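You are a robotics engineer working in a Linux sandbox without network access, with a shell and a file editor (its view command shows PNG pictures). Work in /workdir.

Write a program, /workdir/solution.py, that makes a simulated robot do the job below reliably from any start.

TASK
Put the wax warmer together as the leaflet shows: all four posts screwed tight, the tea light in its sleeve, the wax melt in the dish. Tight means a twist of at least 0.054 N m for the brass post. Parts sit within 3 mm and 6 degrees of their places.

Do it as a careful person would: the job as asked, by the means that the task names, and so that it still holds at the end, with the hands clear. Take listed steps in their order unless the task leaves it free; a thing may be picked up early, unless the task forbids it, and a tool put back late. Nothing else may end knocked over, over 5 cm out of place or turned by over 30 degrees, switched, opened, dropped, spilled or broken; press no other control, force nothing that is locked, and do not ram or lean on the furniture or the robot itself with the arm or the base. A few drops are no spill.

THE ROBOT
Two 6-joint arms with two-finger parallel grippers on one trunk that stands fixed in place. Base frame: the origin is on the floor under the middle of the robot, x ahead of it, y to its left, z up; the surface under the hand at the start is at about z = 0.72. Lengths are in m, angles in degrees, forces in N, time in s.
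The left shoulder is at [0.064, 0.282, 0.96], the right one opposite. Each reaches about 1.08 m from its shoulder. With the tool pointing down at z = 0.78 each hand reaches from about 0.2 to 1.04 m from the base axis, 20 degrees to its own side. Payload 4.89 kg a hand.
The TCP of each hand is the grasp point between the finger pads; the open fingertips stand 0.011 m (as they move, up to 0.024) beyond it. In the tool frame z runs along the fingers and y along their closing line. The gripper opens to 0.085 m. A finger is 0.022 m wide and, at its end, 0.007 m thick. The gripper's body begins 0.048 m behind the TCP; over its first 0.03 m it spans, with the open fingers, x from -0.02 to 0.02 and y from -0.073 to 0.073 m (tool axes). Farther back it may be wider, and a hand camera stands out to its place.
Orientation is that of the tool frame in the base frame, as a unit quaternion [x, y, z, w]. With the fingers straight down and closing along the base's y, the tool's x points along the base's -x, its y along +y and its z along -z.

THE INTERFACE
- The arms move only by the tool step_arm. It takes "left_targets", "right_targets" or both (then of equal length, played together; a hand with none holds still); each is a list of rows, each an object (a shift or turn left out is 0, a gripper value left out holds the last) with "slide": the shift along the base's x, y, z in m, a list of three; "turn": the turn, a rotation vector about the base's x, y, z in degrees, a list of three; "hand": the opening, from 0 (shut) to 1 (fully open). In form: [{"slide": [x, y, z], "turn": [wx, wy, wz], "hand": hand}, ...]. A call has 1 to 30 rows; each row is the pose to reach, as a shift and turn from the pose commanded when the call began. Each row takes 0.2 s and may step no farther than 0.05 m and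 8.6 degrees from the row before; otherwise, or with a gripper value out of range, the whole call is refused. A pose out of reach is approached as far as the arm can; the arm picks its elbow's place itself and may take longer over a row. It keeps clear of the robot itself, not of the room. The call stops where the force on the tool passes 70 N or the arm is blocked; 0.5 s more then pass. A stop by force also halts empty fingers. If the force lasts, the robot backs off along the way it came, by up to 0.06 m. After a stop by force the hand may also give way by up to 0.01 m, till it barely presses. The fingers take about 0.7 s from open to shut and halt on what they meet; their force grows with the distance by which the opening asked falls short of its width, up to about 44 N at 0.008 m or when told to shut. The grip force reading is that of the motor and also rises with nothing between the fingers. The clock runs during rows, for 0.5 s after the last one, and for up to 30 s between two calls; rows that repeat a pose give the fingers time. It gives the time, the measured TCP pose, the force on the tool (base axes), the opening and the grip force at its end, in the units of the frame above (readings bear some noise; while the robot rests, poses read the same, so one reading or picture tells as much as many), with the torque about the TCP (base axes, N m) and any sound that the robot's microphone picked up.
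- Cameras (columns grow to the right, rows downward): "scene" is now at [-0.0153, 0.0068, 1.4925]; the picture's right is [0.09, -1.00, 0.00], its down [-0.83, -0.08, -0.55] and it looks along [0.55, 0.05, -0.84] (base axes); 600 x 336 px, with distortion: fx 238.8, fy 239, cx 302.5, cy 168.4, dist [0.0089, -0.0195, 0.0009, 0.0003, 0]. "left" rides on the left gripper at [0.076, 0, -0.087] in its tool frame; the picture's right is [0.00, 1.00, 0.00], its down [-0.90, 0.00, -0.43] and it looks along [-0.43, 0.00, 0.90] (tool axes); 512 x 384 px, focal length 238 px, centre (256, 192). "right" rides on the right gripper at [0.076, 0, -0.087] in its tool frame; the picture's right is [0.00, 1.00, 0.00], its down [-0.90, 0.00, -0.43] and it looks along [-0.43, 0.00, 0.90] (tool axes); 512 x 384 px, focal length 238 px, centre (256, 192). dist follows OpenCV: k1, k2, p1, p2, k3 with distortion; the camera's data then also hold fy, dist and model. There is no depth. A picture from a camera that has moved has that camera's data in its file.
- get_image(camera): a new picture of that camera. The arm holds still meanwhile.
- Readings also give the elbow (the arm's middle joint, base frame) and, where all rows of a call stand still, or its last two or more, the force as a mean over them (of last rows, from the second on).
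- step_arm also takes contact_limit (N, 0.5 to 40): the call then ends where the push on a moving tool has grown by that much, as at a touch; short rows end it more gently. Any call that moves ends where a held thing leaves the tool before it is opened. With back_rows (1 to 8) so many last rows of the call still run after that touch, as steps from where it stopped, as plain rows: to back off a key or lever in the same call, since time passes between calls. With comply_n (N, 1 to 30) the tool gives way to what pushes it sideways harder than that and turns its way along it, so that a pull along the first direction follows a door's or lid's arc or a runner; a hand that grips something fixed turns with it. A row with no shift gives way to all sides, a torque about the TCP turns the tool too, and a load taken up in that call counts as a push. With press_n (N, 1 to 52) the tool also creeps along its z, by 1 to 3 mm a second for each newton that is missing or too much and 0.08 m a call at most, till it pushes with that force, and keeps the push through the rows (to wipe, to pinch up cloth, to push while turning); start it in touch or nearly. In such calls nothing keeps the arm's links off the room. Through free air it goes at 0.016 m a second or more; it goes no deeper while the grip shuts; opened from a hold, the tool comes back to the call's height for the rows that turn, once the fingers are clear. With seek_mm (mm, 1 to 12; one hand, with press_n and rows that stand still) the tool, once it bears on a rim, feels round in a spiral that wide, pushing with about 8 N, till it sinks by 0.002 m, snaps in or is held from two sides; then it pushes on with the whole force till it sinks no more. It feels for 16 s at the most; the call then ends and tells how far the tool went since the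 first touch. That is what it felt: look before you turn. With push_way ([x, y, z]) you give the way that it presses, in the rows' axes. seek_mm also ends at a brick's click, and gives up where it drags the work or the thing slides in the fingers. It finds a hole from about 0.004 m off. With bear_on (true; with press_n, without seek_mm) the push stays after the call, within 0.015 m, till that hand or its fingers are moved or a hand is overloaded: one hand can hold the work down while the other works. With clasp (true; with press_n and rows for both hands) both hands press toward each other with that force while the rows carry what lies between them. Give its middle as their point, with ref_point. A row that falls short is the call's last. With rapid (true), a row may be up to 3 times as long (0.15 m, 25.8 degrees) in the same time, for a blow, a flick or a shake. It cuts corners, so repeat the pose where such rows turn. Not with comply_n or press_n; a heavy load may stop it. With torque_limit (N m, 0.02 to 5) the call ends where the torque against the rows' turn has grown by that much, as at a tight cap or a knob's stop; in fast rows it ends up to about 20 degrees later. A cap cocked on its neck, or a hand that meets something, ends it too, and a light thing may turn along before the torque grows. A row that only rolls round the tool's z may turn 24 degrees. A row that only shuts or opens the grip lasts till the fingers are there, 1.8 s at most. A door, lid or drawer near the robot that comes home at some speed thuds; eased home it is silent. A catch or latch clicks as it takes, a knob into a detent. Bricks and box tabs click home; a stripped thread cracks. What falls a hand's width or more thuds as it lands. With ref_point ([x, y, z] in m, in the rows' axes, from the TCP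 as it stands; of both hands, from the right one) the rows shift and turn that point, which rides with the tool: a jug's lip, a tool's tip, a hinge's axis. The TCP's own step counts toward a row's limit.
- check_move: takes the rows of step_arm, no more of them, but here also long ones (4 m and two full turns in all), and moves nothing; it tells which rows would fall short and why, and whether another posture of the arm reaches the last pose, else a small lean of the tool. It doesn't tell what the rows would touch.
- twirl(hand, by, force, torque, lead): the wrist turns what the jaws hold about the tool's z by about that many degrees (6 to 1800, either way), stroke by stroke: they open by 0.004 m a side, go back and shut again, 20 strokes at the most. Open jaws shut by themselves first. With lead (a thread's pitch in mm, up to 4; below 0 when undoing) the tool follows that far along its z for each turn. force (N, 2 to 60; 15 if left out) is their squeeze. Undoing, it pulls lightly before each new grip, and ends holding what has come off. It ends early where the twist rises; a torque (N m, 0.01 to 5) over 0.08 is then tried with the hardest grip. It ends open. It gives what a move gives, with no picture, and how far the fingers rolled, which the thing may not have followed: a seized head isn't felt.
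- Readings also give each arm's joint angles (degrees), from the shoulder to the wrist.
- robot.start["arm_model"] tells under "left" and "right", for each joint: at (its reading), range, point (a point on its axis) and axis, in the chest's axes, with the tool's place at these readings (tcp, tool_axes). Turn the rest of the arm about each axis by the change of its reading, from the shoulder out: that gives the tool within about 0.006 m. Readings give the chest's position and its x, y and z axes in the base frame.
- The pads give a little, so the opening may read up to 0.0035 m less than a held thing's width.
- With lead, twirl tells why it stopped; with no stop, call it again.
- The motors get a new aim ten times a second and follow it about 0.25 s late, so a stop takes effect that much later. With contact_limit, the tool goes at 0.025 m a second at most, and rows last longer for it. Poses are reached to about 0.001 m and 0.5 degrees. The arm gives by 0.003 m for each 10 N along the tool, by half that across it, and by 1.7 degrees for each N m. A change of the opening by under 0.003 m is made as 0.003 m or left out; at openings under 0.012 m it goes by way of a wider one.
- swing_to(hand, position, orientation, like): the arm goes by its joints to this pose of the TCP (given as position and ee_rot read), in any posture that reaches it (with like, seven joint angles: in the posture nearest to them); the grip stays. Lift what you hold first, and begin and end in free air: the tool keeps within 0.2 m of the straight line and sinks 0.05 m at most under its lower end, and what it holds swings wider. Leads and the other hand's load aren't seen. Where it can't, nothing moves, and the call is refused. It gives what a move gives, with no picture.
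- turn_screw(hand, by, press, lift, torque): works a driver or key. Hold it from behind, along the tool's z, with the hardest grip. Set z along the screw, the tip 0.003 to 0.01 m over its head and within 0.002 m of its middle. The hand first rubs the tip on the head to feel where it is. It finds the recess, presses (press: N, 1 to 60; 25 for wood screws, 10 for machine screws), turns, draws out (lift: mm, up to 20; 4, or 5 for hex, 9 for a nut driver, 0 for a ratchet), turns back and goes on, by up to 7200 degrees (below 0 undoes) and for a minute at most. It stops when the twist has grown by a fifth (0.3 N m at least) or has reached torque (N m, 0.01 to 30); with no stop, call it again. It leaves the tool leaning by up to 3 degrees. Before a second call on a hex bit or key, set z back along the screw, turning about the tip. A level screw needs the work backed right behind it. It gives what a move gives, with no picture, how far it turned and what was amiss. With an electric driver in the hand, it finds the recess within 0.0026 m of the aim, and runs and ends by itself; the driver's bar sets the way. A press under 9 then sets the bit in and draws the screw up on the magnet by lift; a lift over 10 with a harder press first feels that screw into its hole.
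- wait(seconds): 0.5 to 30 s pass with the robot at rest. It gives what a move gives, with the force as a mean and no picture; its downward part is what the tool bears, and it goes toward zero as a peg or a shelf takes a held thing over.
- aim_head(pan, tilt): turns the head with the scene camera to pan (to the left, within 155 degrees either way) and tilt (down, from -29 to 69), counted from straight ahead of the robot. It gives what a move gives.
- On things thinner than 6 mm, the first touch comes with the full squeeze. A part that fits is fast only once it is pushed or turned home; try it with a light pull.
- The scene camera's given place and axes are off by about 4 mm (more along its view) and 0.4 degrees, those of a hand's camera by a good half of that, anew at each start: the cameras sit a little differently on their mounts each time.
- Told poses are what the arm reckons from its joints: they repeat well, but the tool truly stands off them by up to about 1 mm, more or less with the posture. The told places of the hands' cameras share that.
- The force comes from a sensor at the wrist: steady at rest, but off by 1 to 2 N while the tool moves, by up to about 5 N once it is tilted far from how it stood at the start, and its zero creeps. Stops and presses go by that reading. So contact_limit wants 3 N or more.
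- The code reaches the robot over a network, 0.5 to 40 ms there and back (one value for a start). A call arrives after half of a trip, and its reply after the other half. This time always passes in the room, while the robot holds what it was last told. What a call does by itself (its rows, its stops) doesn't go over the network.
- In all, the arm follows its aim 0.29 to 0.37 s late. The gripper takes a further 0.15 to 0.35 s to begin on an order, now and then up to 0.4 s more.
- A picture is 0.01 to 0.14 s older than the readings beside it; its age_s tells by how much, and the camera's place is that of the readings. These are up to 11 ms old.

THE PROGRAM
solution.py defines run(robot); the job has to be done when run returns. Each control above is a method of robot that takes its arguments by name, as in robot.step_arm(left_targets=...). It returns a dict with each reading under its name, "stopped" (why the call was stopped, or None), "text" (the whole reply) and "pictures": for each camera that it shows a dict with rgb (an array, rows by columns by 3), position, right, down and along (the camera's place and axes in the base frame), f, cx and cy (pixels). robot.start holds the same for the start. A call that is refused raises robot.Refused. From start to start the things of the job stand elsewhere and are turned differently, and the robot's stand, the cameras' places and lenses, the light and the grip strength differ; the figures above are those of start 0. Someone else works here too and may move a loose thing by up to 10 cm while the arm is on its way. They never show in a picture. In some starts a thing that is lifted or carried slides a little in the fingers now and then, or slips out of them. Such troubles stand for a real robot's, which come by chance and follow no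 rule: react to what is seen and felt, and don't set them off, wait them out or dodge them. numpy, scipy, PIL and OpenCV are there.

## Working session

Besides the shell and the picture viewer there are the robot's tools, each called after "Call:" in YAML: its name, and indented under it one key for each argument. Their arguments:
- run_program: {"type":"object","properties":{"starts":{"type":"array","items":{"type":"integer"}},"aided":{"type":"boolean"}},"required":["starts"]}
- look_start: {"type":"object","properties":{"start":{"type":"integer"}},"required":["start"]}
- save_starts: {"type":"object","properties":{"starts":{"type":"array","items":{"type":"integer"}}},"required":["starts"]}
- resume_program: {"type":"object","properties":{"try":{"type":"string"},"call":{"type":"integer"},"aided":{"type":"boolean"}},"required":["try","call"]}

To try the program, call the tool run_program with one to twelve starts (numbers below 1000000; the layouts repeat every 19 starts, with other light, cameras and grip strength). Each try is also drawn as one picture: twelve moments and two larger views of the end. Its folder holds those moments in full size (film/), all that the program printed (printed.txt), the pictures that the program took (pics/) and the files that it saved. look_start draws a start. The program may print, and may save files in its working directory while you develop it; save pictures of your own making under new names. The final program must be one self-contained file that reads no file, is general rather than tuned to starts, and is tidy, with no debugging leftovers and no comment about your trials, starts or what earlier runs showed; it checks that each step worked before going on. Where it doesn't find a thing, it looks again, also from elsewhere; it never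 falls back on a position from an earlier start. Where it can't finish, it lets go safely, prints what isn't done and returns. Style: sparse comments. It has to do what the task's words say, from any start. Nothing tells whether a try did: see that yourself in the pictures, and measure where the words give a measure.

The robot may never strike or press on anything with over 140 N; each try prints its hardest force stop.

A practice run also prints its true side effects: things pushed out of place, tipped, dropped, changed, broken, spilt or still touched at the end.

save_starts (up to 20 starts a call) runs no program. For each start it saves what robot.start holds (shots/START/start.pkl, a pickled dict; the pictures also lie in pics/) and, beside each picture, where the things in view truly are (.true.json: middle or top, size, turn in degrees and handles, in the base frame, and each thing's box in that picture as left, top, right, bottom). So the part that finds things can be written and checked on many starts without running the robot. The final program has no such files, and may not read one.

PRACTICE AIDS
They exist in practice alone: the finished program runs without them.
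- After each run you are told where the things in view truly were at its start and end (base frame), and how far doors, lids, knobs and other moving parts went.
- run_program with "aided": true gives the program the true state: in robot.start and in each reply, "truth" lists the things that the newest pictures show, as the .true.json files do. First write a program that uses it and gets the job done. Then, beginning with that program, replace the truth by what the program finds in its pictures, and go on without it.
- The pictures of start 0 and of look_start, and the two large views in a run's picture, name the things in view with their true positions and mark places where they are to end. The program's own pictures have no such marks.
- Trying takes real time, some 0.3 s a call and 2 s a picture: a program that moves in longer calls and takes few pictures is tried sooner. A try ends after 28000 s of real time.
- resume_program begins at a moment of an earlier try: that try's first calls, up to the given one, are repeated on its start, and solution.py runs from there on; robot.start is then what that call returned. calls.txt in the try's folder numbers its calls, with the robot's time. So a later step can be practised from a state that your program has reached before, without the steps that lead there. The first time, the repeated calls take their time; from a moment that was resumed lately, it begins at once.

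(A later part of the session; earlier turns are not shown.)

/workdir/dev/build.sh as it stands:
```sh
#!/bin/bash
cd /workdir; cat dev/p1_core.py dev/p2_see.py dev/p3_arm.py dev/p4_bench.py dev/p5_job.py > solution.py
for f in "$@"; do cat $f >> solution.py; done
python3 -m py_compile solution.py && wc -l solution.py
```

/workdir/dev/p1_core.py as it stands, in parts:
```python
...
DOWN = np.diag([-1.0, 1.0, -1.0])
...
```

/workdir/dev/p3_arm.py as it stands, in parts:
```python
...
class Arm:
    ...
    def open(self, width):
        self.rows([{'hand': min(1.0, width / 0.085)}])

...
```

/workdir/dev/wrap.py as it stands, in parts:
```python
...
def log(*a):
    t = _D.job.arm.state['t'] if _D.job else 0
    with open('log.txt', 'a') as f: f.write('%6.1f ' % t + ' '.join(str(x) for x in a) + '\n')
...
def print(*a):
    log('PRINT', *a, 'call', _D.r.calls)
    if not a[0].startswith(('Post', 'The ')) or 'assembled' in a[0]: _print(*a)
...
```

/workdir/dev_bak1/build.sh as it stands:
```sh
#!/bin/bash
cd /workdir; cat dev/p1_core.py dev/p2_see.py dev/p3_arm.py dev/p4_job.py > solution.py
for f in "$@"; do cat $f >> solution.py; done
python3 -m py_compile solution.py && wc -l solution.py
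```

Call:
run_program:
  starts: [24,22,30,7]
  aided: true

```text
start 24: the program ran to its end; ended at 214 s after 104 calls; force stops 0; side effects: none; picture: runs/020_start24/film.png
truly, at the start (base frame, m): warmer base middle [0.449, 0.075, 0.733], turned 104.0 degrees; tea light middle [0.472, 0.299, 0.728], turned -153.0 degrees; amber glass sleeve middle [0.422, 0.198, 0.743], turned -75.0 degrees; top ring middle [0.528, -0.252, 0.727], turned 174.0 degrees; melt dish middle [0.521, -0.061, 0.732], turned 162.0 degrees; wax melt middle [0.4, -0.143, 0.73], turned -102.0 degrees; brass post middle [0.64, 0.287, 0.769], turned -90.0 degrees; brass post middle [0.64, 0.239, 0.769], turned -90.0 degrees; brass post middle [0.64, 0.191, 0.769], turned -90.0 degrees; brass post middle [0.64, 0.143, 0.769], turned -90.0 degrees; wax warmer leaflet middle [0.793, -0.006, 0.848], turned -92.0 degrees; wax melt box middle [0.425, -0.385, 0.736], turned -88.0 degrees; knobbed pot lid middle [0.53, 0.6, 1.286], turned -15.0 degrees; address label middle [0.618, -0.465, 0.795], turned -90.0 degrees; pigment jar middle [0.58, 0.653, 0.884], turned -90.0 degrees
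truly, at the end (base frame, m): warmer base middle [0.449, 0.075, 0.733], turned 104.0 degrees; tea light middle [0.472, 0.299, 0.728], turned -153.0 degrees; amber glass sleeve middle [0.422, 0.198, 0.743], turned -75.0 degrees; top ring middle [0.528, -0.252, 0.727], turned 174.0 degrees; melt dish middle [0.521, -0.061, 0.732], turned 162.0 degrees; wax melt middle [0.4, -0.143, 0.73], turned -102.0 degrees; brass post middle [0.64, 0.287, 0.769], turned -90.0 degrees; brass post middle [0.64, 0.239, 0.769], turned -90.0 degrees; brass post middle [0.64, 0.191, 0.769], turned -90.0 degrees; brass post middle [0.483, 0.054, 0.778], turned -54.0 degrees; wax warmer leaflet middle [0.793, -0.006, 0.848], turned -92.0 degrees
Trouble: the post has left the fingers.
Gave up (dev end). Not done: 3 of the posts, tea light, sleeve, top ring, dish, wax melt.

start 22: the program ran to its end; ended at 213 s after 108 calls; force stops 0; side effects: none; picture: runs/020_start22/film.png
truly, at the start (base frame, m): warmer base middle [0.475, 0.048, 0.733], turned 87.0 degrees; tea light middle [0.588, 0.142, 0.728], turned 49.0 degrees; amber glass sleeve middle [0.749, 0.313, 0.743], turned -121.0 degrees; top ring middle [0.516, -0.155, 0.727], turned 19.0 degrees; melt dish middle [0.598, 0.039, 0.732], turned 49.0 degrees; wax melt middle [0.367, -0.155, 0.73], turned 6.0 degrees; brass post middle [0.64, 0.287, 0.769], turned -90.0 degrees; brass post middle [0.64, 0.239, 0.769], turned -90.0 degrees; brass post middle [0.64, 0.191, 0.769], turned -90.0 degrees; brass post middle [0.64, 0.143, 0.769], turned -90.0 degrees; wax warmer leaflet middle [0.797, 0.016, 0.848], turned -90.0 degrees; knobbed pot lid middle [0.53, 0.6, 1.286], turned -15.0 degrees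; lid middle [0.58, 0.653, 0.929], turned -90.0 degrees; wax melt box middle [0.425, -0.385, 0.736], turned -88.0 degrees
truly, at the end (base frame, m): warmer base middle [0.475, 0.049, 0.733], turned 86.0 degrees; tea light middle [0.588, 0.142, 0.728], turned 49.0 degrees; amber glass sleeve middle [0.749, 0.313, 0.743], turned -121.0 degrees; top ring middle [0.516, -0.155, 0.727], turned 19.0 degrees; melt dish middle [0.608, -0.026, 0.732], turned 49.0 degrees; wax melt middle [0.367, -0.155, 0.73], turned 6.0 degrees; brass post middle [0.64, 0.287, 0.769], turned -90.0 degrees; brass post middle [0.64, 0.239, 0.769], turned -90.0 degrees; brass post middle [0.64, 0.191, 0.769], turned -90.0 degrees; brass post middle [0.505, 0.075, 0.778], turned -56.0 degrees; wax warmer leaflet middle [0.797, 0.016, 0.848], turned -90.0 degrees
Trouble: the post has left the fingers.
Gave up (dev end). Not done: 3 of the posts, tea light, sleeve, top ring, dish, wax melt.

start 30: the program ran to its end; ended at 227 s after 113 calls; force stops 0; side effects: none; picture: runs/020_start30/film.png
truly, at the start (base frame, m): warmer base middle [0.546, 0.136, 0.733], turned -110.0 degrees; tea light middle [0.713, 0.393, 0.728], turned -89.0 degrees; amber glass sleeve middle [0.514, 0.345, 0.743], turned -94.0 degrees; top ring middle [0.568, -0.02, 0.727], turned -86.0 degrees; melt dish middle [0.428, -0.146, 0.732], turned -114.0 degrees; wax melt middle [0.412, -0.06, 0.73], turned 147.0 degrees; brass post middle [0.64, 0.387, 0.769], turned -90.0 degrees; brass post middle [0.64, 0.339, 0.769], turned -90.0 degrees; brass post middle [0.64, 0.291, 0.769], turned -90.0 degrees; brass post middle [0.64, 0.243, 0.769], turned -90.0 degrees; wax warmer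 leaflet middle [0.792, 0.144, 0.848], turned -88.0 degrees; wax melt box middle [0.425, -0.285, 0.736], turned -88.0 degrees; address label middle [0.618, -0.365, 0.795], turned -90.0 degrees; lid middle [0.58, 0.753, 0.929], turned -90.0 degrees; pigment jar middle [0.58, 0.753, 0.884], turned -90.0 degrees; cedar candle tin middle [0.51, -0.36, 0.741], turned -90.0 degrees
truly, at the end (base frame, m): warmer base middle [0.546, 0.135, 0.733], turned -110.0 degrees; tea light middle [0.713, 0.393, 0.728], turned -89.0 degrees; amber glass sleeve middle [0.514, 0.345, 0.743], turned -94.0 degrees; top ring middle [0.568, -0.02, 0.727], turned -86.0 degrees; melt dish middle [0.428, -0.146, 0.732], turned -114.0 degrees; wax melt middle [0.412, -0.06, 0.73], turned 147.0 degrees; brass post middle [0.64, 0.387, 0.769], turned -90.0 degrees; brass post middle [0.64, 0.339, 0.769], turned -90.0 degrees; brass post middle [0.64, 0.291, 0.769], turned -90.0 degrees; brass post middle [0.582, 0.152, 0.778], turned -44.0 degrees; wax warmer leaflet middle [0.792, 0.144, 0.848], turned -88.0 degrees
Trouble: the post has left the fingers.
Gave up (dev end). Not done: 3 of the posts, tea light, sleeve, top ring, dish, wax melt.

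start 7: the program ran to its end; ended at 241 s after 120 calls; force stops 0; side effects: none; picture: runs/020_start7/film.png
truly, at the start (base frame, m): warmer base middle [0.563, 0.121, 0.733], turned -28.0 degrees; tea light middle [0.609, 0.265, 0.728], turned 42.0 degrees; amber glass sleeve middle [0.689, 0.177, 0.743], turned 117.0 degrees; top ring middle [0.703, -0.058, 0.727], turned -77.0 degrees; melt dish middle [0.585, -0.163, 0.732], turned -48.0 degrees; wax melt middle [0.682, -0.157, 0.73], turned 77.0 degrees; brass post middle [0.79, 0.287, 0.769], turned -90.0 degrees; brass post middle [0.79, 0.239, 0.769], turned -90.0 degrees; brass post middle [0.79, 0.191, 0.769], turned -90.0 degrees; brass post middle [0.79, 0.143, 0.769], turned -90.0 degrees; lid middle [0.73, 0.653, 0.929], turned -90.0 degrees; pigment jar middle [0.73, 0.653, 0.884], turned -90.0 degrees; wax melt box middle [0.575, -0.385, 0.736], turned -88.0 degrees; brown apron middle [0.48, 0.679, 0.74], its own corners [[0.461, 0.911, 0.435], [0.474, 0.445, 0.435], [0.499, 0.429, 0.494], [0.496, 0.936, 0.491]], 7% lying open
truly, at the end (base frame, m): warmer base middle [0.564, 0.121, 0.733], turned -29.0 degrees; tea light middle [0.609, 0.265, 0.728], turned 42.0 degrees; amber glass sleeve middle [0.692, 0.178, 0.743], turned 118.0 degrees; top ring middle [0.703, -0.058, 0.727], turned -77.0 degrees; melt dish middle [0.585, -0.163, 0.732], turned -48.0 degrees; wax melt middle [0.682, -0.157, 0.73], turned 77.0 degrees; brass post middle [0.79, 0.287, 0.769], turned -90.0 degrees; brass post middle [0.79, 0.239, 0.769], turned -90.0 degrees; brass post middle [0.79, 0.191, 0.769], turned -90.0 degrees; brass post middle [0.602, 0.132, 0.778], turned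 -75.0 degrees; wax warmer leaflet middle [0.936, -0.066, 0.848], turned -93.0 degrees
Trouble: the post has left the fingers.
Gave up (dev end). Not done: 3 of the posts, tea light, sleeve, top ring, dish, wax melt.
```

```bash
cd /workdir; for s in 22 7; do sed -n '/FORCED/,$p' runs/020_start$s/log.txt | grep -v "pic \|best" | cut -c1-170; done; grep -h "plan_grasp\|stir\|make_out\|PRINT Post" runs/020_start{24,30}/log.txt | cut -c1-170
```

```text
  55.4 FORCED DROP post share 0.37 [588.8  95.  766.9]
  59.1 close (0.0, 34.4) 
  59.1 PRINT Trouble: the post has left the fingers. call 30
  68.8 survey wax melt 0.88 [-0.1  0.5 -0.2] ; dish 0.53 [ 0.   0.4 -0.2] ; top ring 0.85 [0.3 0.9 0.2] ; sleeve 0.24 [ 2.4  3.  -0.2] ; tea light 0.44 [ 0.6  1.2 -0.2]  
  83.8 make_out 3 views post s0.67 [589.1  95.7 719.9] tilt 0.0 err [ 1.1 -0.3  0.4] true tilt 0 
  83.8 plan_grasp post at [-5.7 -5.7 75.8] pitch 30 w 0.028 room 0.034 
  83.8 make_room False 
  83.8 plan_grasp post at [-5.7 -5.7 75.8] pitch 30 w 0.028 room 0.034 
  89.3 sight_again post s0.67 [589.1  95.7 719.9] tilt 0.0 err [ 1.1 -0.3  0.4] true tilt 0 
  97.2 touch (False, array([ 0.5, -0.4, -0.1]), [0.6, 1.4, -0.1], 0.0284) 
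 102.2 close (0.012, 43.0) 
 104.0 pick post 
 105.9    truth moved melt dish [0.598, 0.039, 0.732] [0.608, -0.026, 0.732] 49.0 49.0 tilt 0
 105.9 sight base s0.55 [475.6  47.6 719.7] tilt 0.0 err [ 0.6 -0.4 -0.3] true tilt 0 yaw 0 cpu 9
 121.2 touch (False, array([ 0.9,  0. , -0.3]), [0.3, 1.7, -1.2], 0.012) 
 126.2 touch (True, array([0.3, 0.1, 5.3]), [0.8, 1.5, 0.0], 0.012) 
 129.3 place 1 cpu 9
 137.8 sight base s0.68 [475.1  47.3 719.6] tilt 0.0 err [ 0.1 -0.7 -0.4] true tilt 0 yaw 0 
 144.5 touch (False, array([ 0.1,  0.6, -0.6]), [-0.6, 0.8, 0.4], 0.0295) 
 155.9 close (0.012, 42.7) 
 159.7    turn 14 -322.0 False h -124 M 0.03 z 0.8156 [-1.3, 0.4, 4.6]
 166.5 close (0.012, 42.9) 
 170.3    turn 14 -322.0 False h -124 M 0.02 z 0.8130 [-0.9, -0.1, 5.1]
 177.1 close (0.012, 42.6) 
 181.4    turn 14 -322.0 False h -124 M 0.02 z 0.8100 [-1.5, -0.1, 7.0]
 188.2 close (0.012, 42.3) 
 192.1    turn 14 -322.0 False h -124 M 0.04 z 0.8070 [-1.3, -0.4, 4.9]
 199.1 close (0.012, 42.4) 
 202.5    turn 29 -319.0 True h 57 M -0.07 z 0.8045 [0.1, 1.1, 0.3]
 203.5    turn 2 -3 False h 54 M 0.09 z 0.8045 [-2.1, -1.6, 11.4]
 204.6    turn 2 -3 False h 51 M 0.09 z 0.8045 [-2.0, -1.0, 7.6]
 205.6    turn 2 -3 False h 48 M 0.08 z 0.8045 [-1.2, -0.9, 6.2]
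 206.7    turn 2 -3 False h 45 M 0.12 z 0.8045 [-1.6, -1.1, 8.3]
 207.7    turn 2 -3 False h 42 M 0.17 z 0.8045 [-2.4, -1.2, 8.9]
 207.7 PRINT Post 1 is tight: 0.107 N m. call 104
 210.4 PRINT Gave up (dev end). Not done: 3 of the posts, tea light, sleeve, top ring, dish, wax melt. call 106
  53.9 FORCED DROP post share 0.79 [601.6 132.8 780.2]
  57.7 close (0.0, 22.3) 
  57.7 PRINT Trouble: the post has left the fingers. call 28
  67.5 survey wax melt 0.89 [-0.7 -0.3 -0.2] ; dish 0.68 [-1.  -1.1 -0.2] ; top ring 0.90 [-0.8  0.4  0.3] ; sleeve 0.37 [-1.1  0.5 -0.2] ; tea light 0.58 [-1.9  0.8 -0.2
  82.2 make_out 3 views post s0.67 [662.  167.4 725.1] tilt 90.0 err [-0.2  0.  -0.9] true tilt 90 
  99.6 make_out 3 views post s0.52 [661.3 167.5 725.5] tilt 90.0 err [-1.   0.1 -0.5] true tilt 90 
  99.6 plan_grasp post at [15.5 15.3 70. ] pitch -60 w 0.028 room 0.026 
  99.6 make_room False 
  99.6 plan_grasp post at [15.5 15.3 70. ] pitch -60 w 0.028 room 0.026 
 108.4 sight_again post s0.52 [661.3 167.5 725.5] tilt 90.0 err [-1.   0.1 -0.5] true tilt 90 
 116.1 touch (False, array([-0.1, -0. ,  0.1]), [0.7, 1.0, -0.9], 0.0277) 
 120.9 close (0.0121, 27.6) 
 122.7 pick post 
 127.8 sight None 
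 134.9 sight base s0.58 [562.5 120.4 719. ] tilt 0.0 err [-0.5 -0.6 -1. ] true tilt 0 yaw 1 
 142.5 sight base s0.82 [562.7 120.6 719. ] tilt 0.0 err [-0.3 -0.4 -1. ] true tilt 0 yaw 0 
 148.8 touch (False, array([-0.2, -0.2, -0.4]), [-0.3, -0.7, -2.1], 0.0121) 
 156.0 touch (True, array([0.7, 0.3, 5.5]), [-0.2, -0.4, -1.6], 0.0121) 
 159.0 place 0 cpu 5
 168.4 sight base s0.80 [563.  120.7 718.9] tilt 0.0 err [-0.  -0.3 -1.1] true tilt 0 yaw 0 
 174.9 touch (False, array([-0.1,  0.1,  0.9]), [0.1, 0.4, 0.1], 0.03) 
 185.9 close (0.0121, 27.5) 
 189.8    turn 14 -322.0 False h -124 M 0.01 z 0.8145 [-0.1, -1.6, 4.9]
 196.2 close (0.0121, 27.6) 
 200.0    turn 14 -322.0 False h -124 M 0.0 z 0.8117 [-1.2, -0.8, 6.6]
 206.7 close (0.0121, 27.9) 
 210.5    turn 14 -322.0 False h -124 M 0.0 z 0.8084 [-0.4, 0.9, 4.4]
 216.7 close (0.0121, 28.0) 
 220.6    turn 14 -322.0 False h -124 M 0.01 z 0.8053 [-0.8, -0.1, 4.3]
 227.3 close (0.0121, 27.7) 
 230.6    turn 29 -319.0 True h 62 M -0.07 z 0.8028 [-0.1, 0.3, 0.9]
 231.6    turn 2 -3 False h 60 M 0.04 z 0.8027 [-1.5, -1.1, 9.3]
 232.6    turn 2 -3 False h 56 M 0.05 z 0.8027 [-2.0, -1.1, 8.3]
 233.6    turn 2 -3 False h 53 M 0.07 z 0.8027 [-1.5, -0.9, 8.4]
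 234.6    turn 2 -3 False h 51 M 0.09 z 0.8027 [-1.8, -1.1, 8.0]
 235.6    turn 2 -3 False h 48 M 0.08 z 0.8027 [-1.4, -1.3, 8.5]
 235.6 PRINT Post 1 is tight: 0.093 N m. call 116
 238.2 PRINT Gave up (dev end). Not done: 3 of the posts, tea light, sleeve, top ring, dish, wax melt. call 118
  33.9 plan_grasp post at [-5.7 -5.7 75.8] pitch 30 w 0.028 room 0.027 
  81.7 make_out 3 views post s0.78 [603.9 123.  720.5] tilt 0.0 err [-0.1 -0.   1. ] true tilt 0 cpu 11
  81.7 plan_grasp post at [-5.7 -5.7 75.8] pitch 30 w 0.028 room 0.033 
  81.7 plan_grasp post at [-5.7 -5.7 75.8] pitch 30 w 0.028 room 0.033 
 207.8 PRINT Post 1 is tight: 0.090 N m. call 100
  34.4 plan_grasp post at [-5.7 -5.7 75.8] pitch 30 w 0.028 room 0.027 
  85.2 make_out 3 views post s0.59 [664.3 181.3 725.3] tilt 90.0 err [ 0.6  0.4 -0.7] true tilt 90 
 102.3 make_out 3 views post s0.56 [664.1 180.9 725.3] tilt 90.0 err [ 0.4  0.  -0.7] true tilt 90 
 102.3 plan_grasp post at [14.8 14.8 85.3] pitch -50 w 0.021 room 0.007 
 102.3 plan_grasp post at [14.8 14.8 85.3] pitch -50 w 0.021 room 0.007 
 220.8 PRINT Post 1 is tight: 0.092 N m. call 109
```

```bash
cd /workdir; sed -i "s/^_DROP = .*/_DROP = {'post': 0.3, 'tea light': 0.7, 'sleeve': 0.7, 'top ring': 0.7, 'dish': 0.7, 'wax melt': 0.7}; _LAST = 0/" dev/drop.py; dev/build.sh dev/wrap.py dev/drop.py
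cat > dev/ev.py <<'E'
import re,sys
# event summary per run
for d in sys.argv[1:]:
    print('==',d); o=''
    for l in open(d+'/log.txt'):
        t=l.split()[0] if l.split() else ''; t=t.split('.')[0]
        if 'FORCED' in l: o+='\n  %s DROP %s'%(t,re.search(r'DROP (.*) \[',l)[1].replace('share ',''))
        elif 'make_out' in l:
            m=re.search(r'(\d) views (?:.*? s(\S+) \[.*\s(\S+)\s*\] tilt (\S+)(?: err \[(.*?)\] true tilt (\S+))?|None)',l)
            if m[2]: o+=' {%s s%s z%s t%s/%s e%s}'%(m[1],m[2],m[3].split('.')[0],m[4].split('.')[0],m[6],m[5] and '%.1f'%max(abs(float(x)) for x in m[5].split()))
            else: o+=' {None}'
        elif 'PRINT' in l:
            x=re.search(r'PRINT (.*) call',l)[1]
            if x.startswith('Post'): o+=' P%s'%x.split()[4][2:]
            elif 'in its place' in x: o+=' OK:%s,%s'%(x.split()[1],x.split()[-3])
            elif 'FORCED' in last or 'close (0.0,' in last and 'left the' in x: pass
            else: o+=' <%s %s>'%(t,x.replace('Trouble: ','')[:60])
        elif 'STOP' in l: o+=' <%s STOP %s>'%(t,l.split('STOP')[1][:70].strip())
        elif 'SOUND' in l: o+=' <%s %s>'%(t,l.split('SOUND')[1].strip()[:50])
        elif ' stir ' in l: o+=' ~%.0f'%float(re.search(r'\[(.*?)\]',l)[1].split()[2])
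        elif ' set_down ' in l: o+=' DOWN'
        elif 'make_room True' in l: o+=' ROOM'
        elif 'Error' in l: o+=' '+l
        last=l
    print(o[:1500])
E
```

```text
1448 solution.py
```

Call:
run_program:
  starts: [31,32,33,34,35,36,37,38]
  aided: true

```text
start 31: the program ran to its end; ended at 806 s after 365 calls; force stops 0; side effects: none; picture: runs/021_start31/film.png
truly, at the start (base frame, m): warmer base middle [0.541, 0.186, 0.733], turned 104.0 degrees; tea light middle [0.605, -0.002, 0.728], turned 127.0 degrees; amber glass sleeve middle [0.433, 0.305, 0.743], turned 11.0 degrees; top ring middle [0.556, -0.169, 0.727], turned -117.0 degrees; melt dish middle [0.474, -0.006, 0.732], turned 32.0 degrees; wax melt middle [0.372, -0.095, 0.73], turned 7.0 degrees; brass post middle [0.64, 0.387, 0.769], turned -90.0 degrees; brass post middle [0.64, 0.339, 0.769], turned -90.0 degrees; brass post middle [0.64, 0.291, 0.769], turned -90.0 degrees; brass post middle [0.64, 0.243, 0.769], turned -90.0 degrees; wax warmer leaflet middle [0.787, 0.052, 0.848], turned -94.0 degrees; pigment jar middle [0.58, 0.753, 0.884], turned -90.0 degrees; address label middle [0.618, -0.365, 0.795], turned -90.0 degrees; wax melt box middle [0.425, -0.285, 0.736], turned -88.0 degrees
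truly, at the end (base frame, m): warmer base middle [0.541, 0.186, 0.733], turned 104.0 degrees; tea light middle [0.605, -0.002, 0.728], turned 127.0 degrees; amber glass sleeve middle [0.433, 0.305, 0.743], turned 11.0 degrees; melt dish middle [0.474, -0.006, 0.732], turned 32.0 degrees; brass post middle [0.64, 0.387, 0.769], turned -90.0 degrees; brass post middle [0.64, 0.339, 0.769], turned -90.0 degrees; brass post middle [0.64, 0.291, 0.769], turned -90.0 degrees; brass post middle [0.64, 0.245, 0.769], turned -86.0 degrees; lid middle [0.58, 0.753, 0.929], turned -90.0 degrees; pigment jar middle [0.58, 0.753, 0.884], turned -90.0 degrees; wax warmer leaflet middle [0.787, 0.052, 0.848], turned -94.0 degrees
Trouble: the post has left the fingers.
Trouble: the post is not to be seen.
Trouble: there is no room for the hand.
Trouble: the post is not to be seen.
Trouble: the post is not to be seen.
Trouble: the post is not to be seen.
Trouble: the fingers did not close on the post.
Trouble: there is no room for the hand.
Trouble: the post is not to be seen.
Trouble: the post is not to be seen.
Gave up (too many tries). Not done: 4 of the posts, tea light, sleeve, top ring, dish, wax melt.

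start 32: the program ran to its end; ended at 948 s after 470 calls; force stops 0; side effects: none; picture: runs/021_start32/film.png
truly, at the start (base frame, m): warmer base middle [0.542, 0.106, 0.733], turned 93.0 degrees; tea light middle [0.475, -0.044, 0.728], turned -161.0 degrees; amber glass sleeve middle [0.57, 0.271, 0.743], turned -172.0 degrees; top ring middle [0.647, -0.04, 0.727], turned -91.0 degrees; melt dish middle [0.449, -0.194, 0.732], turned 89.0 degrees; wax melt middle [0.576, -0.18, 0.73], turned -81.0 degrees; brass post middle [0.69, 0.337, 0.769], turned -90.0 degrees; brass post middle [0.69, 0.289, 0.769], turned -90.0 degrees; brass post middle [0.69, 0.241, 0.769], turned -90.0 degrees; brass post middle [0.69, 0.193, 0.769], turned -90.0 degrees; wax warmer leaflet middle [0.844, 0.044, 0.848], turned -88.0 degrees; address label middle [0.668, -0.415, 0.795], turned -90.0 degrees; wax melt box middle [0.475, -0.335, 0.736], turned -88.0 degrees; label feeder middle [0.706, -0.415, 0.757], turned -90.0 degrees; cedar candle tin middle [0.56, -0.41, 0.741], turned -90.0 degrees; lid middle [0.63, 0.703, 0.929], turned -90.0 degrees
truly, at the end (base frame, m): warmer base middle [0.544, 0.109, 0.733], turned 92.0 degrees; tea light middle [0.475, -0.044, 0.728], turned -161.0 degrees; amber glass sleeve middle [0.57, 0.271, 0.743], turned -172.0 degrees; top ring middle [0.647, -0.04, 0.727], turned -91.0 degrees; brass post middle [0.937, 0.352, 0.726], turned -169.0 degrees; brass post middle [0.516, 0.079, 0.778], turned -104.0 degrees; brass post middle [0.515, 0.136, 0.778], turned -124.0 degrees; brass post middle [0.573, 0.081, 0.778], turned -113.0 degrees; lid middle [0.63, 0.703, 0.929], turned -90.0 degrees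; pigment jar middle [0.63, 0.703, 0.884], turned -90.0 degrees; wax warmer leaflet middle [0.844, 0.044, 0.848], turned -88.0 degrees
Trouble: the post has left the fingers.
Trouble: the post is not to be seen.
Trouble: the post is not to be seen.
Trouble: the post is not to be seen.
Trouble: the post is not to be seen.
Trouble: there is no room for the hand.
Trouble: the post is not to be seen.
Trouble: the post is not to be seen.
Trouble: there is no room for the hand.
Trouble: there is no room for the hand.
Gave up (too many tries). Not done: 1 of the posts, tea light, sleeve, top ring, dish, wax melt.

start 33: the program ran to its end; ended at 834 s after 377 calls; force stops 0; side effects: none; picture: runs/021_start33/film.png
truly, at the start (base frame, m): warmer base middle [0.398, 0.077, 0.733], turned -70.0 degrees; tea light middle [0.676, 0.255, 0.728], turned -127.0 degrees; amber glass sleeve middle [0.48, 0.231, 0.743], turned 174.0 degrees; top ring middle [0.441, -0.257, 0.727], turned -162.0 degrees; melt dish middle [0.54, -0.141, 0.732], turned 170.0 degrees; wax melt middle [0.411, -0.148, 0.73], turned -49.0 degrees; brass post middle [0.59, 0.287, 0.769], turned -90.0 degrees; brass post middle [0.59, 0.239, 0.769], turned -90.0 degrees; brass post middle [0.59, 0.191, 0.769], turned -90.0 degrees; brass post middle [0.59, 0.143, 0.769], turned -90.0 degrees; wax warmer leaflet middle [0.731, -0.022, 0.848], turned -95.0 degrees
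truly, at the end (base frame, m): warmer base middle [0.398, 0.077, 0.733], turned -70.0 degrees; tea light middle [0.676, 0.255, 0.728], turned -127.0 degrees; amber glass sleeve middle [0.48, 0.231, 0.743], turned 174.0 degrees; top ring middle [0.441, -0.257, 0.727], turned -162.0 degrees; melt dish middle [0.54, -0.141, 0.732], turned 170.0 degrees; wax melt middle [0.411, -0.148, 0.73], turned -49.0 degrees; brass post middle [0.59, 0.287, 0.769], turned -90.0 degrees; brass post middle [0.59, 0.239, 0.769], turned -90.0 degrees; brass post middle [0.59, 0.191, 0.769], turned -90.0 degrees; brass post middle [0.591, 0.145, 0.769], turned -85.0 degrees; wax warmer leaflet middle [0.731, -0.022, 0.848], turned -95.0 degrees
Trouble: the post has left the fingers.
Trouble: the post is not to be seen.
Trouble: the post is not to be seen.
Trouble: the post is not to be seen.
Trouble: the post is not to be seen.
Trouble: the post is not to be seen.
Trouble: the post is not to be seen.
Trouble: the post is not to be seen.
Trouble: the post is not to be seen.
Trouble: the post is not to be seen.
Gave up (too many tries). Not done: 4 of the posts, tea light, sleeve, top ring, dish, wax melt.

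start 34: the program ran to its end; ended at 1615 s after 689 calls; force stops 0; side effects: none; picture: runs/021_start34/film.png
truly, at the start (base frame, m): warmer base middle [0.451, -0.006, 0.733], turned 104.0 degrees; tea light middle [0.666, 0.099, 0.728], turned 20.0 degrees; amber glass sleeve middle [0.565, 0.164, 0.743], turned -128.0 degrees; top ring middle [0.64, -0.095, 0.727], turned 117.0 degrees; melt dish middle [0.57, -0.222, 0.732], turned -128.0 degrees; wax melt middle [0.587, 0.049, 0.73], turned -28.0 degrees; brass post middle [0.69, 0.337, 0.769], turned -90.0 degrees; brass post middle [0.69, 0.289, 0.769], turned -90.0 degrees; brass post middle [0.69, 0.241, 0.769], turned -90.0 degrees; brass post middle [0.69, 0.193, 0.769], turned -90.0 degrees; wax melt box middle [0.475, -0.335, 0.736], turned -88.0 degrees; address label middle [0.668, -0.415, 0.795], turned -90.0 degrees; cedar candle tin middle [0.56, -0.41, 0.741], turned -90.0 degrees; label feeder middle [0.706, -0.415, 0.757], turned -90.0 degrees; wax warmer leaflet middle [0.843, 0.097, 0.848], turned -90.0 degrees; tea light box middle [0.46, -0.47, 0.738], turned -88.0 degrees
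truly, at the end (base frame, m): warmer base middle [0.454, -0.004, 0.733], turned 105.0 degrees; tea light middle [0.454, -0.004, 0.748], turned 76.0 degrees; amber glass sleeve middle [0.527, 0.208, 0.747], turned -139.0 degrees; top ring middle [0.64, -0.095, 0.727], turned 117.0 degrees; wax melt middle [0.587, 0.049, 0.73], turned -28.0 degrees; brass post middle [0.419, 0.017, 0.778], turned -151.0 degrees; brass post middle [0.474, 0.031, 0.778], turned -90.0 degrees; brass post middle [0.433, -0.038, 0.778], turned -146.0 degrees; brass post middle [0.488, -0.024, 0.778], turned -111.0 degrees; lid middle [0.63, 0.703, 0.929], turned -90.0 degrees; pigment jar middle [0.63, 0.703, 0.884], turned -90.0 degrees; wax warmer leaflet middle [0.843, 0.097, 0.848], turned -90.0 degrees; knobbed pot lid middle [0.58, 0.65, 1.286], turned -15.0 degrees
Trouble: the post has left the fingers.
Trouble: the tea light has left the fingers.
Trouble: the sleeve has left the fingers.
Trouble: the sleeve is not to be seen.
Trouble: the sleeve is not to be seen.
Trouble: the sleeve is not to be seen.
Trouble: the sleeve is not to be seen.
Trouble: the sleeve is not to be seen.
Trouble: the sleeve is not to be seen.
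Trouble: there is no room for the hand.
Trouble: the sleeve is not to be seen.
Trouble: the sleeve is not to be seen.
Gave up (too many tries). Not done: sleeve, top ring, dish, wax melt.

start 35: the program ran to its end; ended at 280 s after 132 calls; force stops 0; side effects: none; picture: runs/021_start35/film.png
truly, at the start (base frame, m): warmer base middle [0.655, 0.055, 0.733], turned -160.0 degrees; tea light middle [0.528, 0.096, 0.728], turned -176.0 degrees; amber glass sleeve middle [0.583, 0.222, 0.743], turned -4.0 degrees; top ring middle [0.645, -0.28, 0.727], turned -47.0 degrees; melt dish middle [0.478, -0.096, 0.732], turned 26.0 degrees; wax melt middle [0.527, -0.3, 0.73], turned -86.0 degrees; brass post middle [0.69, 0.287, 0.769], turned -90.0 degrees; brass post middle [0.69, 0.239, 0.769], turned -90.0 degrees; brass post middle [0.69, 0.191, 0.769], turned -90.0 degrees; brass post middle [0.69, 0.143, 0.769], turned -90.0 degrees; wax warmer leaflet middle [0.846, 0.015, 0.848], turned -90.0 degrees; lid middle [0.63, 0.653, 0.929], turned -90.0 degrees; pigment jar middle [0.63, 0.653, 0.884], turned -90.0 degrees; address label middle [0.668, -0.465, 0.795], turned -90.0 degrees; wax melt box middle [0.475, -0.385, 0.736], turned -88.0 degrees
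truly, at the end (base frame, m): warmer base middle [0.655, 0.055, 0.733], turned -160.0 degrees; tea light middle [0.528, 0.096, 0.728], turned -176.0 degrees; amber glass sleeve middle [0.583, 0.222, 0.743], turned -4.0 degrees; top ring middle [0.645, -0.28, 0.727], turned -47.0 degrees; melt dish middle [0.478, -0.096, 0.732], turned 26.0 degrees; brass post middle [0.69, 0.287, 0.769], turned -90.0 degrees; brass post middle [0.69, 0.239, 0.769], turned -90.0 degrees; brass post middle [0.69, 0.191, 0.769], turned -90.0 degrees; brass post middle [0.721, 0.118, 0.733], turned -178.0 degrees; wax warmer leaflet middle [0.846, 0.015, 0.848], turned -90.0 degrees
Trouble: the post has left the fingers.
Trouble: there is no room for the hand.
Trouble: there is no room for the hand.
Trouble: there is no room for the hand.
Trouble: there is no room for the hand.
Trouble: there is no room for the hand.
Trouble: there is no room for the hand.
Trouble: there is no room for the hand.
Trouble: there is no room for the hand.
Trouble: there is no room for the hand.
Gave up (too many tries). Not done: 4 of the posts, tea light, sleeve, top ring, dish, wax melt.

start 36: the program ran to its end; ended at 1272 s after 612 calls; force stops 1, the hardest at 79 N; side effects: none; picture: runs/021_start36/film.png
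truly, at the start (base frame, m): warmer base middle [0.515, 0.117, 0.733], turned 176.0 degrees; tea light middle [0.407, 0.29, 0.728], turned -151.0 degrees; amber glass sleeve middle [0.507, 0.329, 0.743], turned -162.0 degrees; top ring middle [0.542, -0.057, 0.727], turned -92.0 degrees; melt dish middle [0.427, -0.082, 0.732], turned 169.0 degrees; wax melt middle [0.355, -0.008, 0.73], turned -147.0 degrees; brass post middle [0.59, 0.387, 0.769], turned -90.0 degrees; brass post middle [0.59, 0.339, 0.769], turned -90.0 degrees; brass post middle [0.59, 0.291, 0.769], turned -90.0 degrees; brass post middle [0.59, 0.243, 0.769], turned -90.0 degrees; wax warmer leaflet middle [0.738, 0.104, 0.848], turned -91.0 degrees; address label middle [0.568, -0.365, 0.795], turned -90.0 degrees; wax melt box middle [0.375, -0.285, 0.736], turned -88.0 degrees; knobbed pot lid middle [0.48, 0.7, 1.286], turned -15.0 degrees; label feeder middle [0.606, -0.365, 0.757], turned -90.0 degrees
truly, at the end (base frame, m): warmer base middle [0.517, 0.118, 0.733], turned 174.0 degrees; tea light middle [0.517, 0.118, 0.748], turned -163.0 degrees; amber glass sleeve middle [0.507, 0.329, 0.743], turned -162.0 degrees; top ring middle [0.542, -0.057, 0.727], turned -92.0 degrees; melt dish middle [0.482, -0.19, 0.732], turned -167.0 degrees; wax melt middle [0.355, -0.008, 0.73], turned -147.0 degrees; brass post middle [0.486, 0.093, 0.778], turned -93.0 degrees; brass post middle [0.492, 0.149, 0.778], turned -117.0 degrees; brass post middle [0.542, 0.086, 0.778], turned -101.0 degrees; brass post middle [0.548, 0.142, 0.778], turned -80.0 degrees; address label middle [0.568, -0.365, 0.795], turned -90.0 degrees; wax melt box middle [0.375, -0.285, 0.736], turned -88.0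 degrees; cedar candle tin middle [0.46, -0.36, 0.741], turned -90.0 degrees; label feeder middle [0.606, -0.365, 0.757], turned -90.0 degrees; fig candle tin middle [0.46, -0.45, 0.741], turned -90.0 degrees; tea light box middle [0.36, -0.42, 0.738], turned -88.0 degrees
Trouble: the post has left the fingers.
Trouble: the fingers did not close on the tea light.
Trouble: the tea light has left the fingers.
Trouble: the tea light is not to be seen.
Trouble: the tea light is not to be seen.
Trouble: the fingers met something on their way round the tea light.
Trouble: there is no room for the hand.
Gave up (too many tries). Not done: tea light, sleeve, top ring, dish, wax melt.

start 37: the program ran to its end; ended at 621 s after 300 calls; force stops 0; side effects: none; picture: runs/021_start37/film.png
truly, at the start (base frame, m): warmer base middle [0.439, 0.128, 0.733], turned 169.0 degrees; tea light middle [0.378, 0.343, 0.728], turned 66.0 degrees; amber glass sleeve middle [0.683, 0.391, 0.743], turned -29.0 degrees; top ring middle [0.477, -0.095, 0.727], turned -75.0 degrees; melt dish middle [0.348, -0.037, 0.732], turned 167.0 degrees; wax melt middle [0.401, -0.202, 0.73], turned -88.0 degrees; brass post middle [0.59, 0.387, 0.769], turned -90.0 degrees; brass post middle [0.59, 0.339, 0.769], turned -90.0 degrees; brass post middle [0.59, 0.291, 0.769], turned -90.0 degrees; brass post middle [0.59, 0.243, 0.769], turned -90.0 degrees; wax warmer leaflet middle [0.744, 0.089, 0.848], turned -91.0 degrees; lid middle [0.53, 0.753, 0.929], turned -90.0 degrees; pigment jar middle [0.53, 0.753, 0.884], turned -90.0 degrees; address label middle [0.568, -0.365, 0.795], turned -90.0 degrees; wax melt box middle [0.375, -0.285, 0.736], turned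 -88.0 degrees; label feeder middle [0.606, -0.365, 0.757], turned -90.0 degrees
truly, at the end (base frame, m): warmer base middle [0.44, 0.129, 0.733], turned 169.0 degrees; tea light middle [0.378, 0.343, 0.728], turned 66.0 degrees; amber glass sleeve middle [0.683, 0.391, 0.743], turned -28.0 degrees; brass post middle [0.59, 0.387, 0.769], turned -90.0 degrees; brass post middle [0.662, 0.314, 0.726], turned -50.0 degrees; brass post middle [0.463, 0.096, 0.778], turned -77.0 degrees; brass post middle [0.473, 0.152, 0.778], turned -101.0 degrees; wax warmer leaflet middle [0.744, 0.089, 0.848], turned -91.0 degrees
Trouble: the post has left the fingers.
Trouble: there is no room for the hand.
Trouble: there is no room for the hand.
Trouble: there is no room for the hand.
Trouble: there is no room for the hand.
Trouble: there is no room for the hand.
Trouble: there is no room for the hand.
Trouble: there is no room for the hand.
Trouble: there is no room for the hand.
Trouble: there is no room for the hand.
Gave up (too many tries). Not done: 2 of the posts, tea light, sleeve, top ring, dish, wax melt.

start 38: the program ran to its end; ended at 1518 s after 675 calls; force stops 0; side effects: none; picture: runs/021_start38/film.png
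truly, at the start (base frame, m): warmer base middle [0.434, 0.095, 0.733], turned -151.0 degrees; tea light middle [0.506, 0.206, 0.728], turned -92.0 degrees; amber glass sleeve middle [0.428, 0.34, 0.743], turned 150.0 degrees; top ring middle [0.433, -0.129, 0.727], turned 106.0 degrees; melt dish middle [0.465, -0.252, 0.732], turned 168.0 degrees; wax melt middle [0.554, -0.022, 0.73], turned -80.0 degrees; brass post middle [0.59, 0.337, 0.769], turned -90.0 degrees; brass post middle [0.59, 0.289, 0.769], turned -90.0 degrees; brass post middle [0.59, 0.241, 0.769], turned -90.0 degrees; brass post middle [0.59, 0.193, 0.769], turned -90.0 degrees; wax warmer leaflet middle [0.724, 0.145, 0.848], turned -94.0 degrees; address label middle [0.568, -0.415, 0.795], turned -90.0 degrees; lid middle [0.53, 0.703, 0.929], turned -90.0 degrees; wax melt box middle [0.375, -0.335, 0.736], turned -88.0 degrees
truly, at the end (base frame, m): warmer base middle [0.436, 0.096, 0.733], turned -153.0 degrees; tea light middle [0.436, 0.096, 0.748], turned -69.0 degrees; amber glass sleeve middle [0.436, 0.096, 0.763], turned 123.0 degrees; top ring middle [0.433, -0.129, 0.727], turned 106.0 degrees; wax melt middle [0.554, -0.022, 0.73], turned -80.0 degrees; brass post middle [0.398, 0.108, 0.778], turned -137.0 degrees; brass post middle [0.448, 0.134, 0.778], turned -172.0 degrees; brass post middle [0.424, 0.058, 0.778], turned -133.0 degrees; brass post middle [0.474, 0.083, 0.778], turned -113.0 degrees; lid middle [0.53, 0.703, 0.929], turned -90.0 degrees; pigment jar middle [0.53, 0.703, 0.884], turned -90.0 degrees; wax warmer leaflet middle [0.724, 0.145, 0.848], turned -94.0 degrees; brown apron middle [0.28, 0.729, 0.74], its own corners [[0.261, 0.961, 0.435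], [0.274, 0.495, 0.435], [0.299, 0.479, 0.494], [0.296, 0.986, 0.491]], 7% lying open
Trouble: the tea light has left the fingers.
Trouble: there is no room for the hand.
Trouble: there is no room for the hand.
Trouble: there is no room for the hand.
Trouble: there is no room for the hand.
Trouble: there is no room for the hand.
Trouble: there is no room for the hand.
Trouble: there is no room for the hand.
Trouble: the sleeve is not to be seen.
Trouble: there is no room for the hand.
Gave up (too many tries). Not done: sleeve, top ring, dish, wax melt.
```

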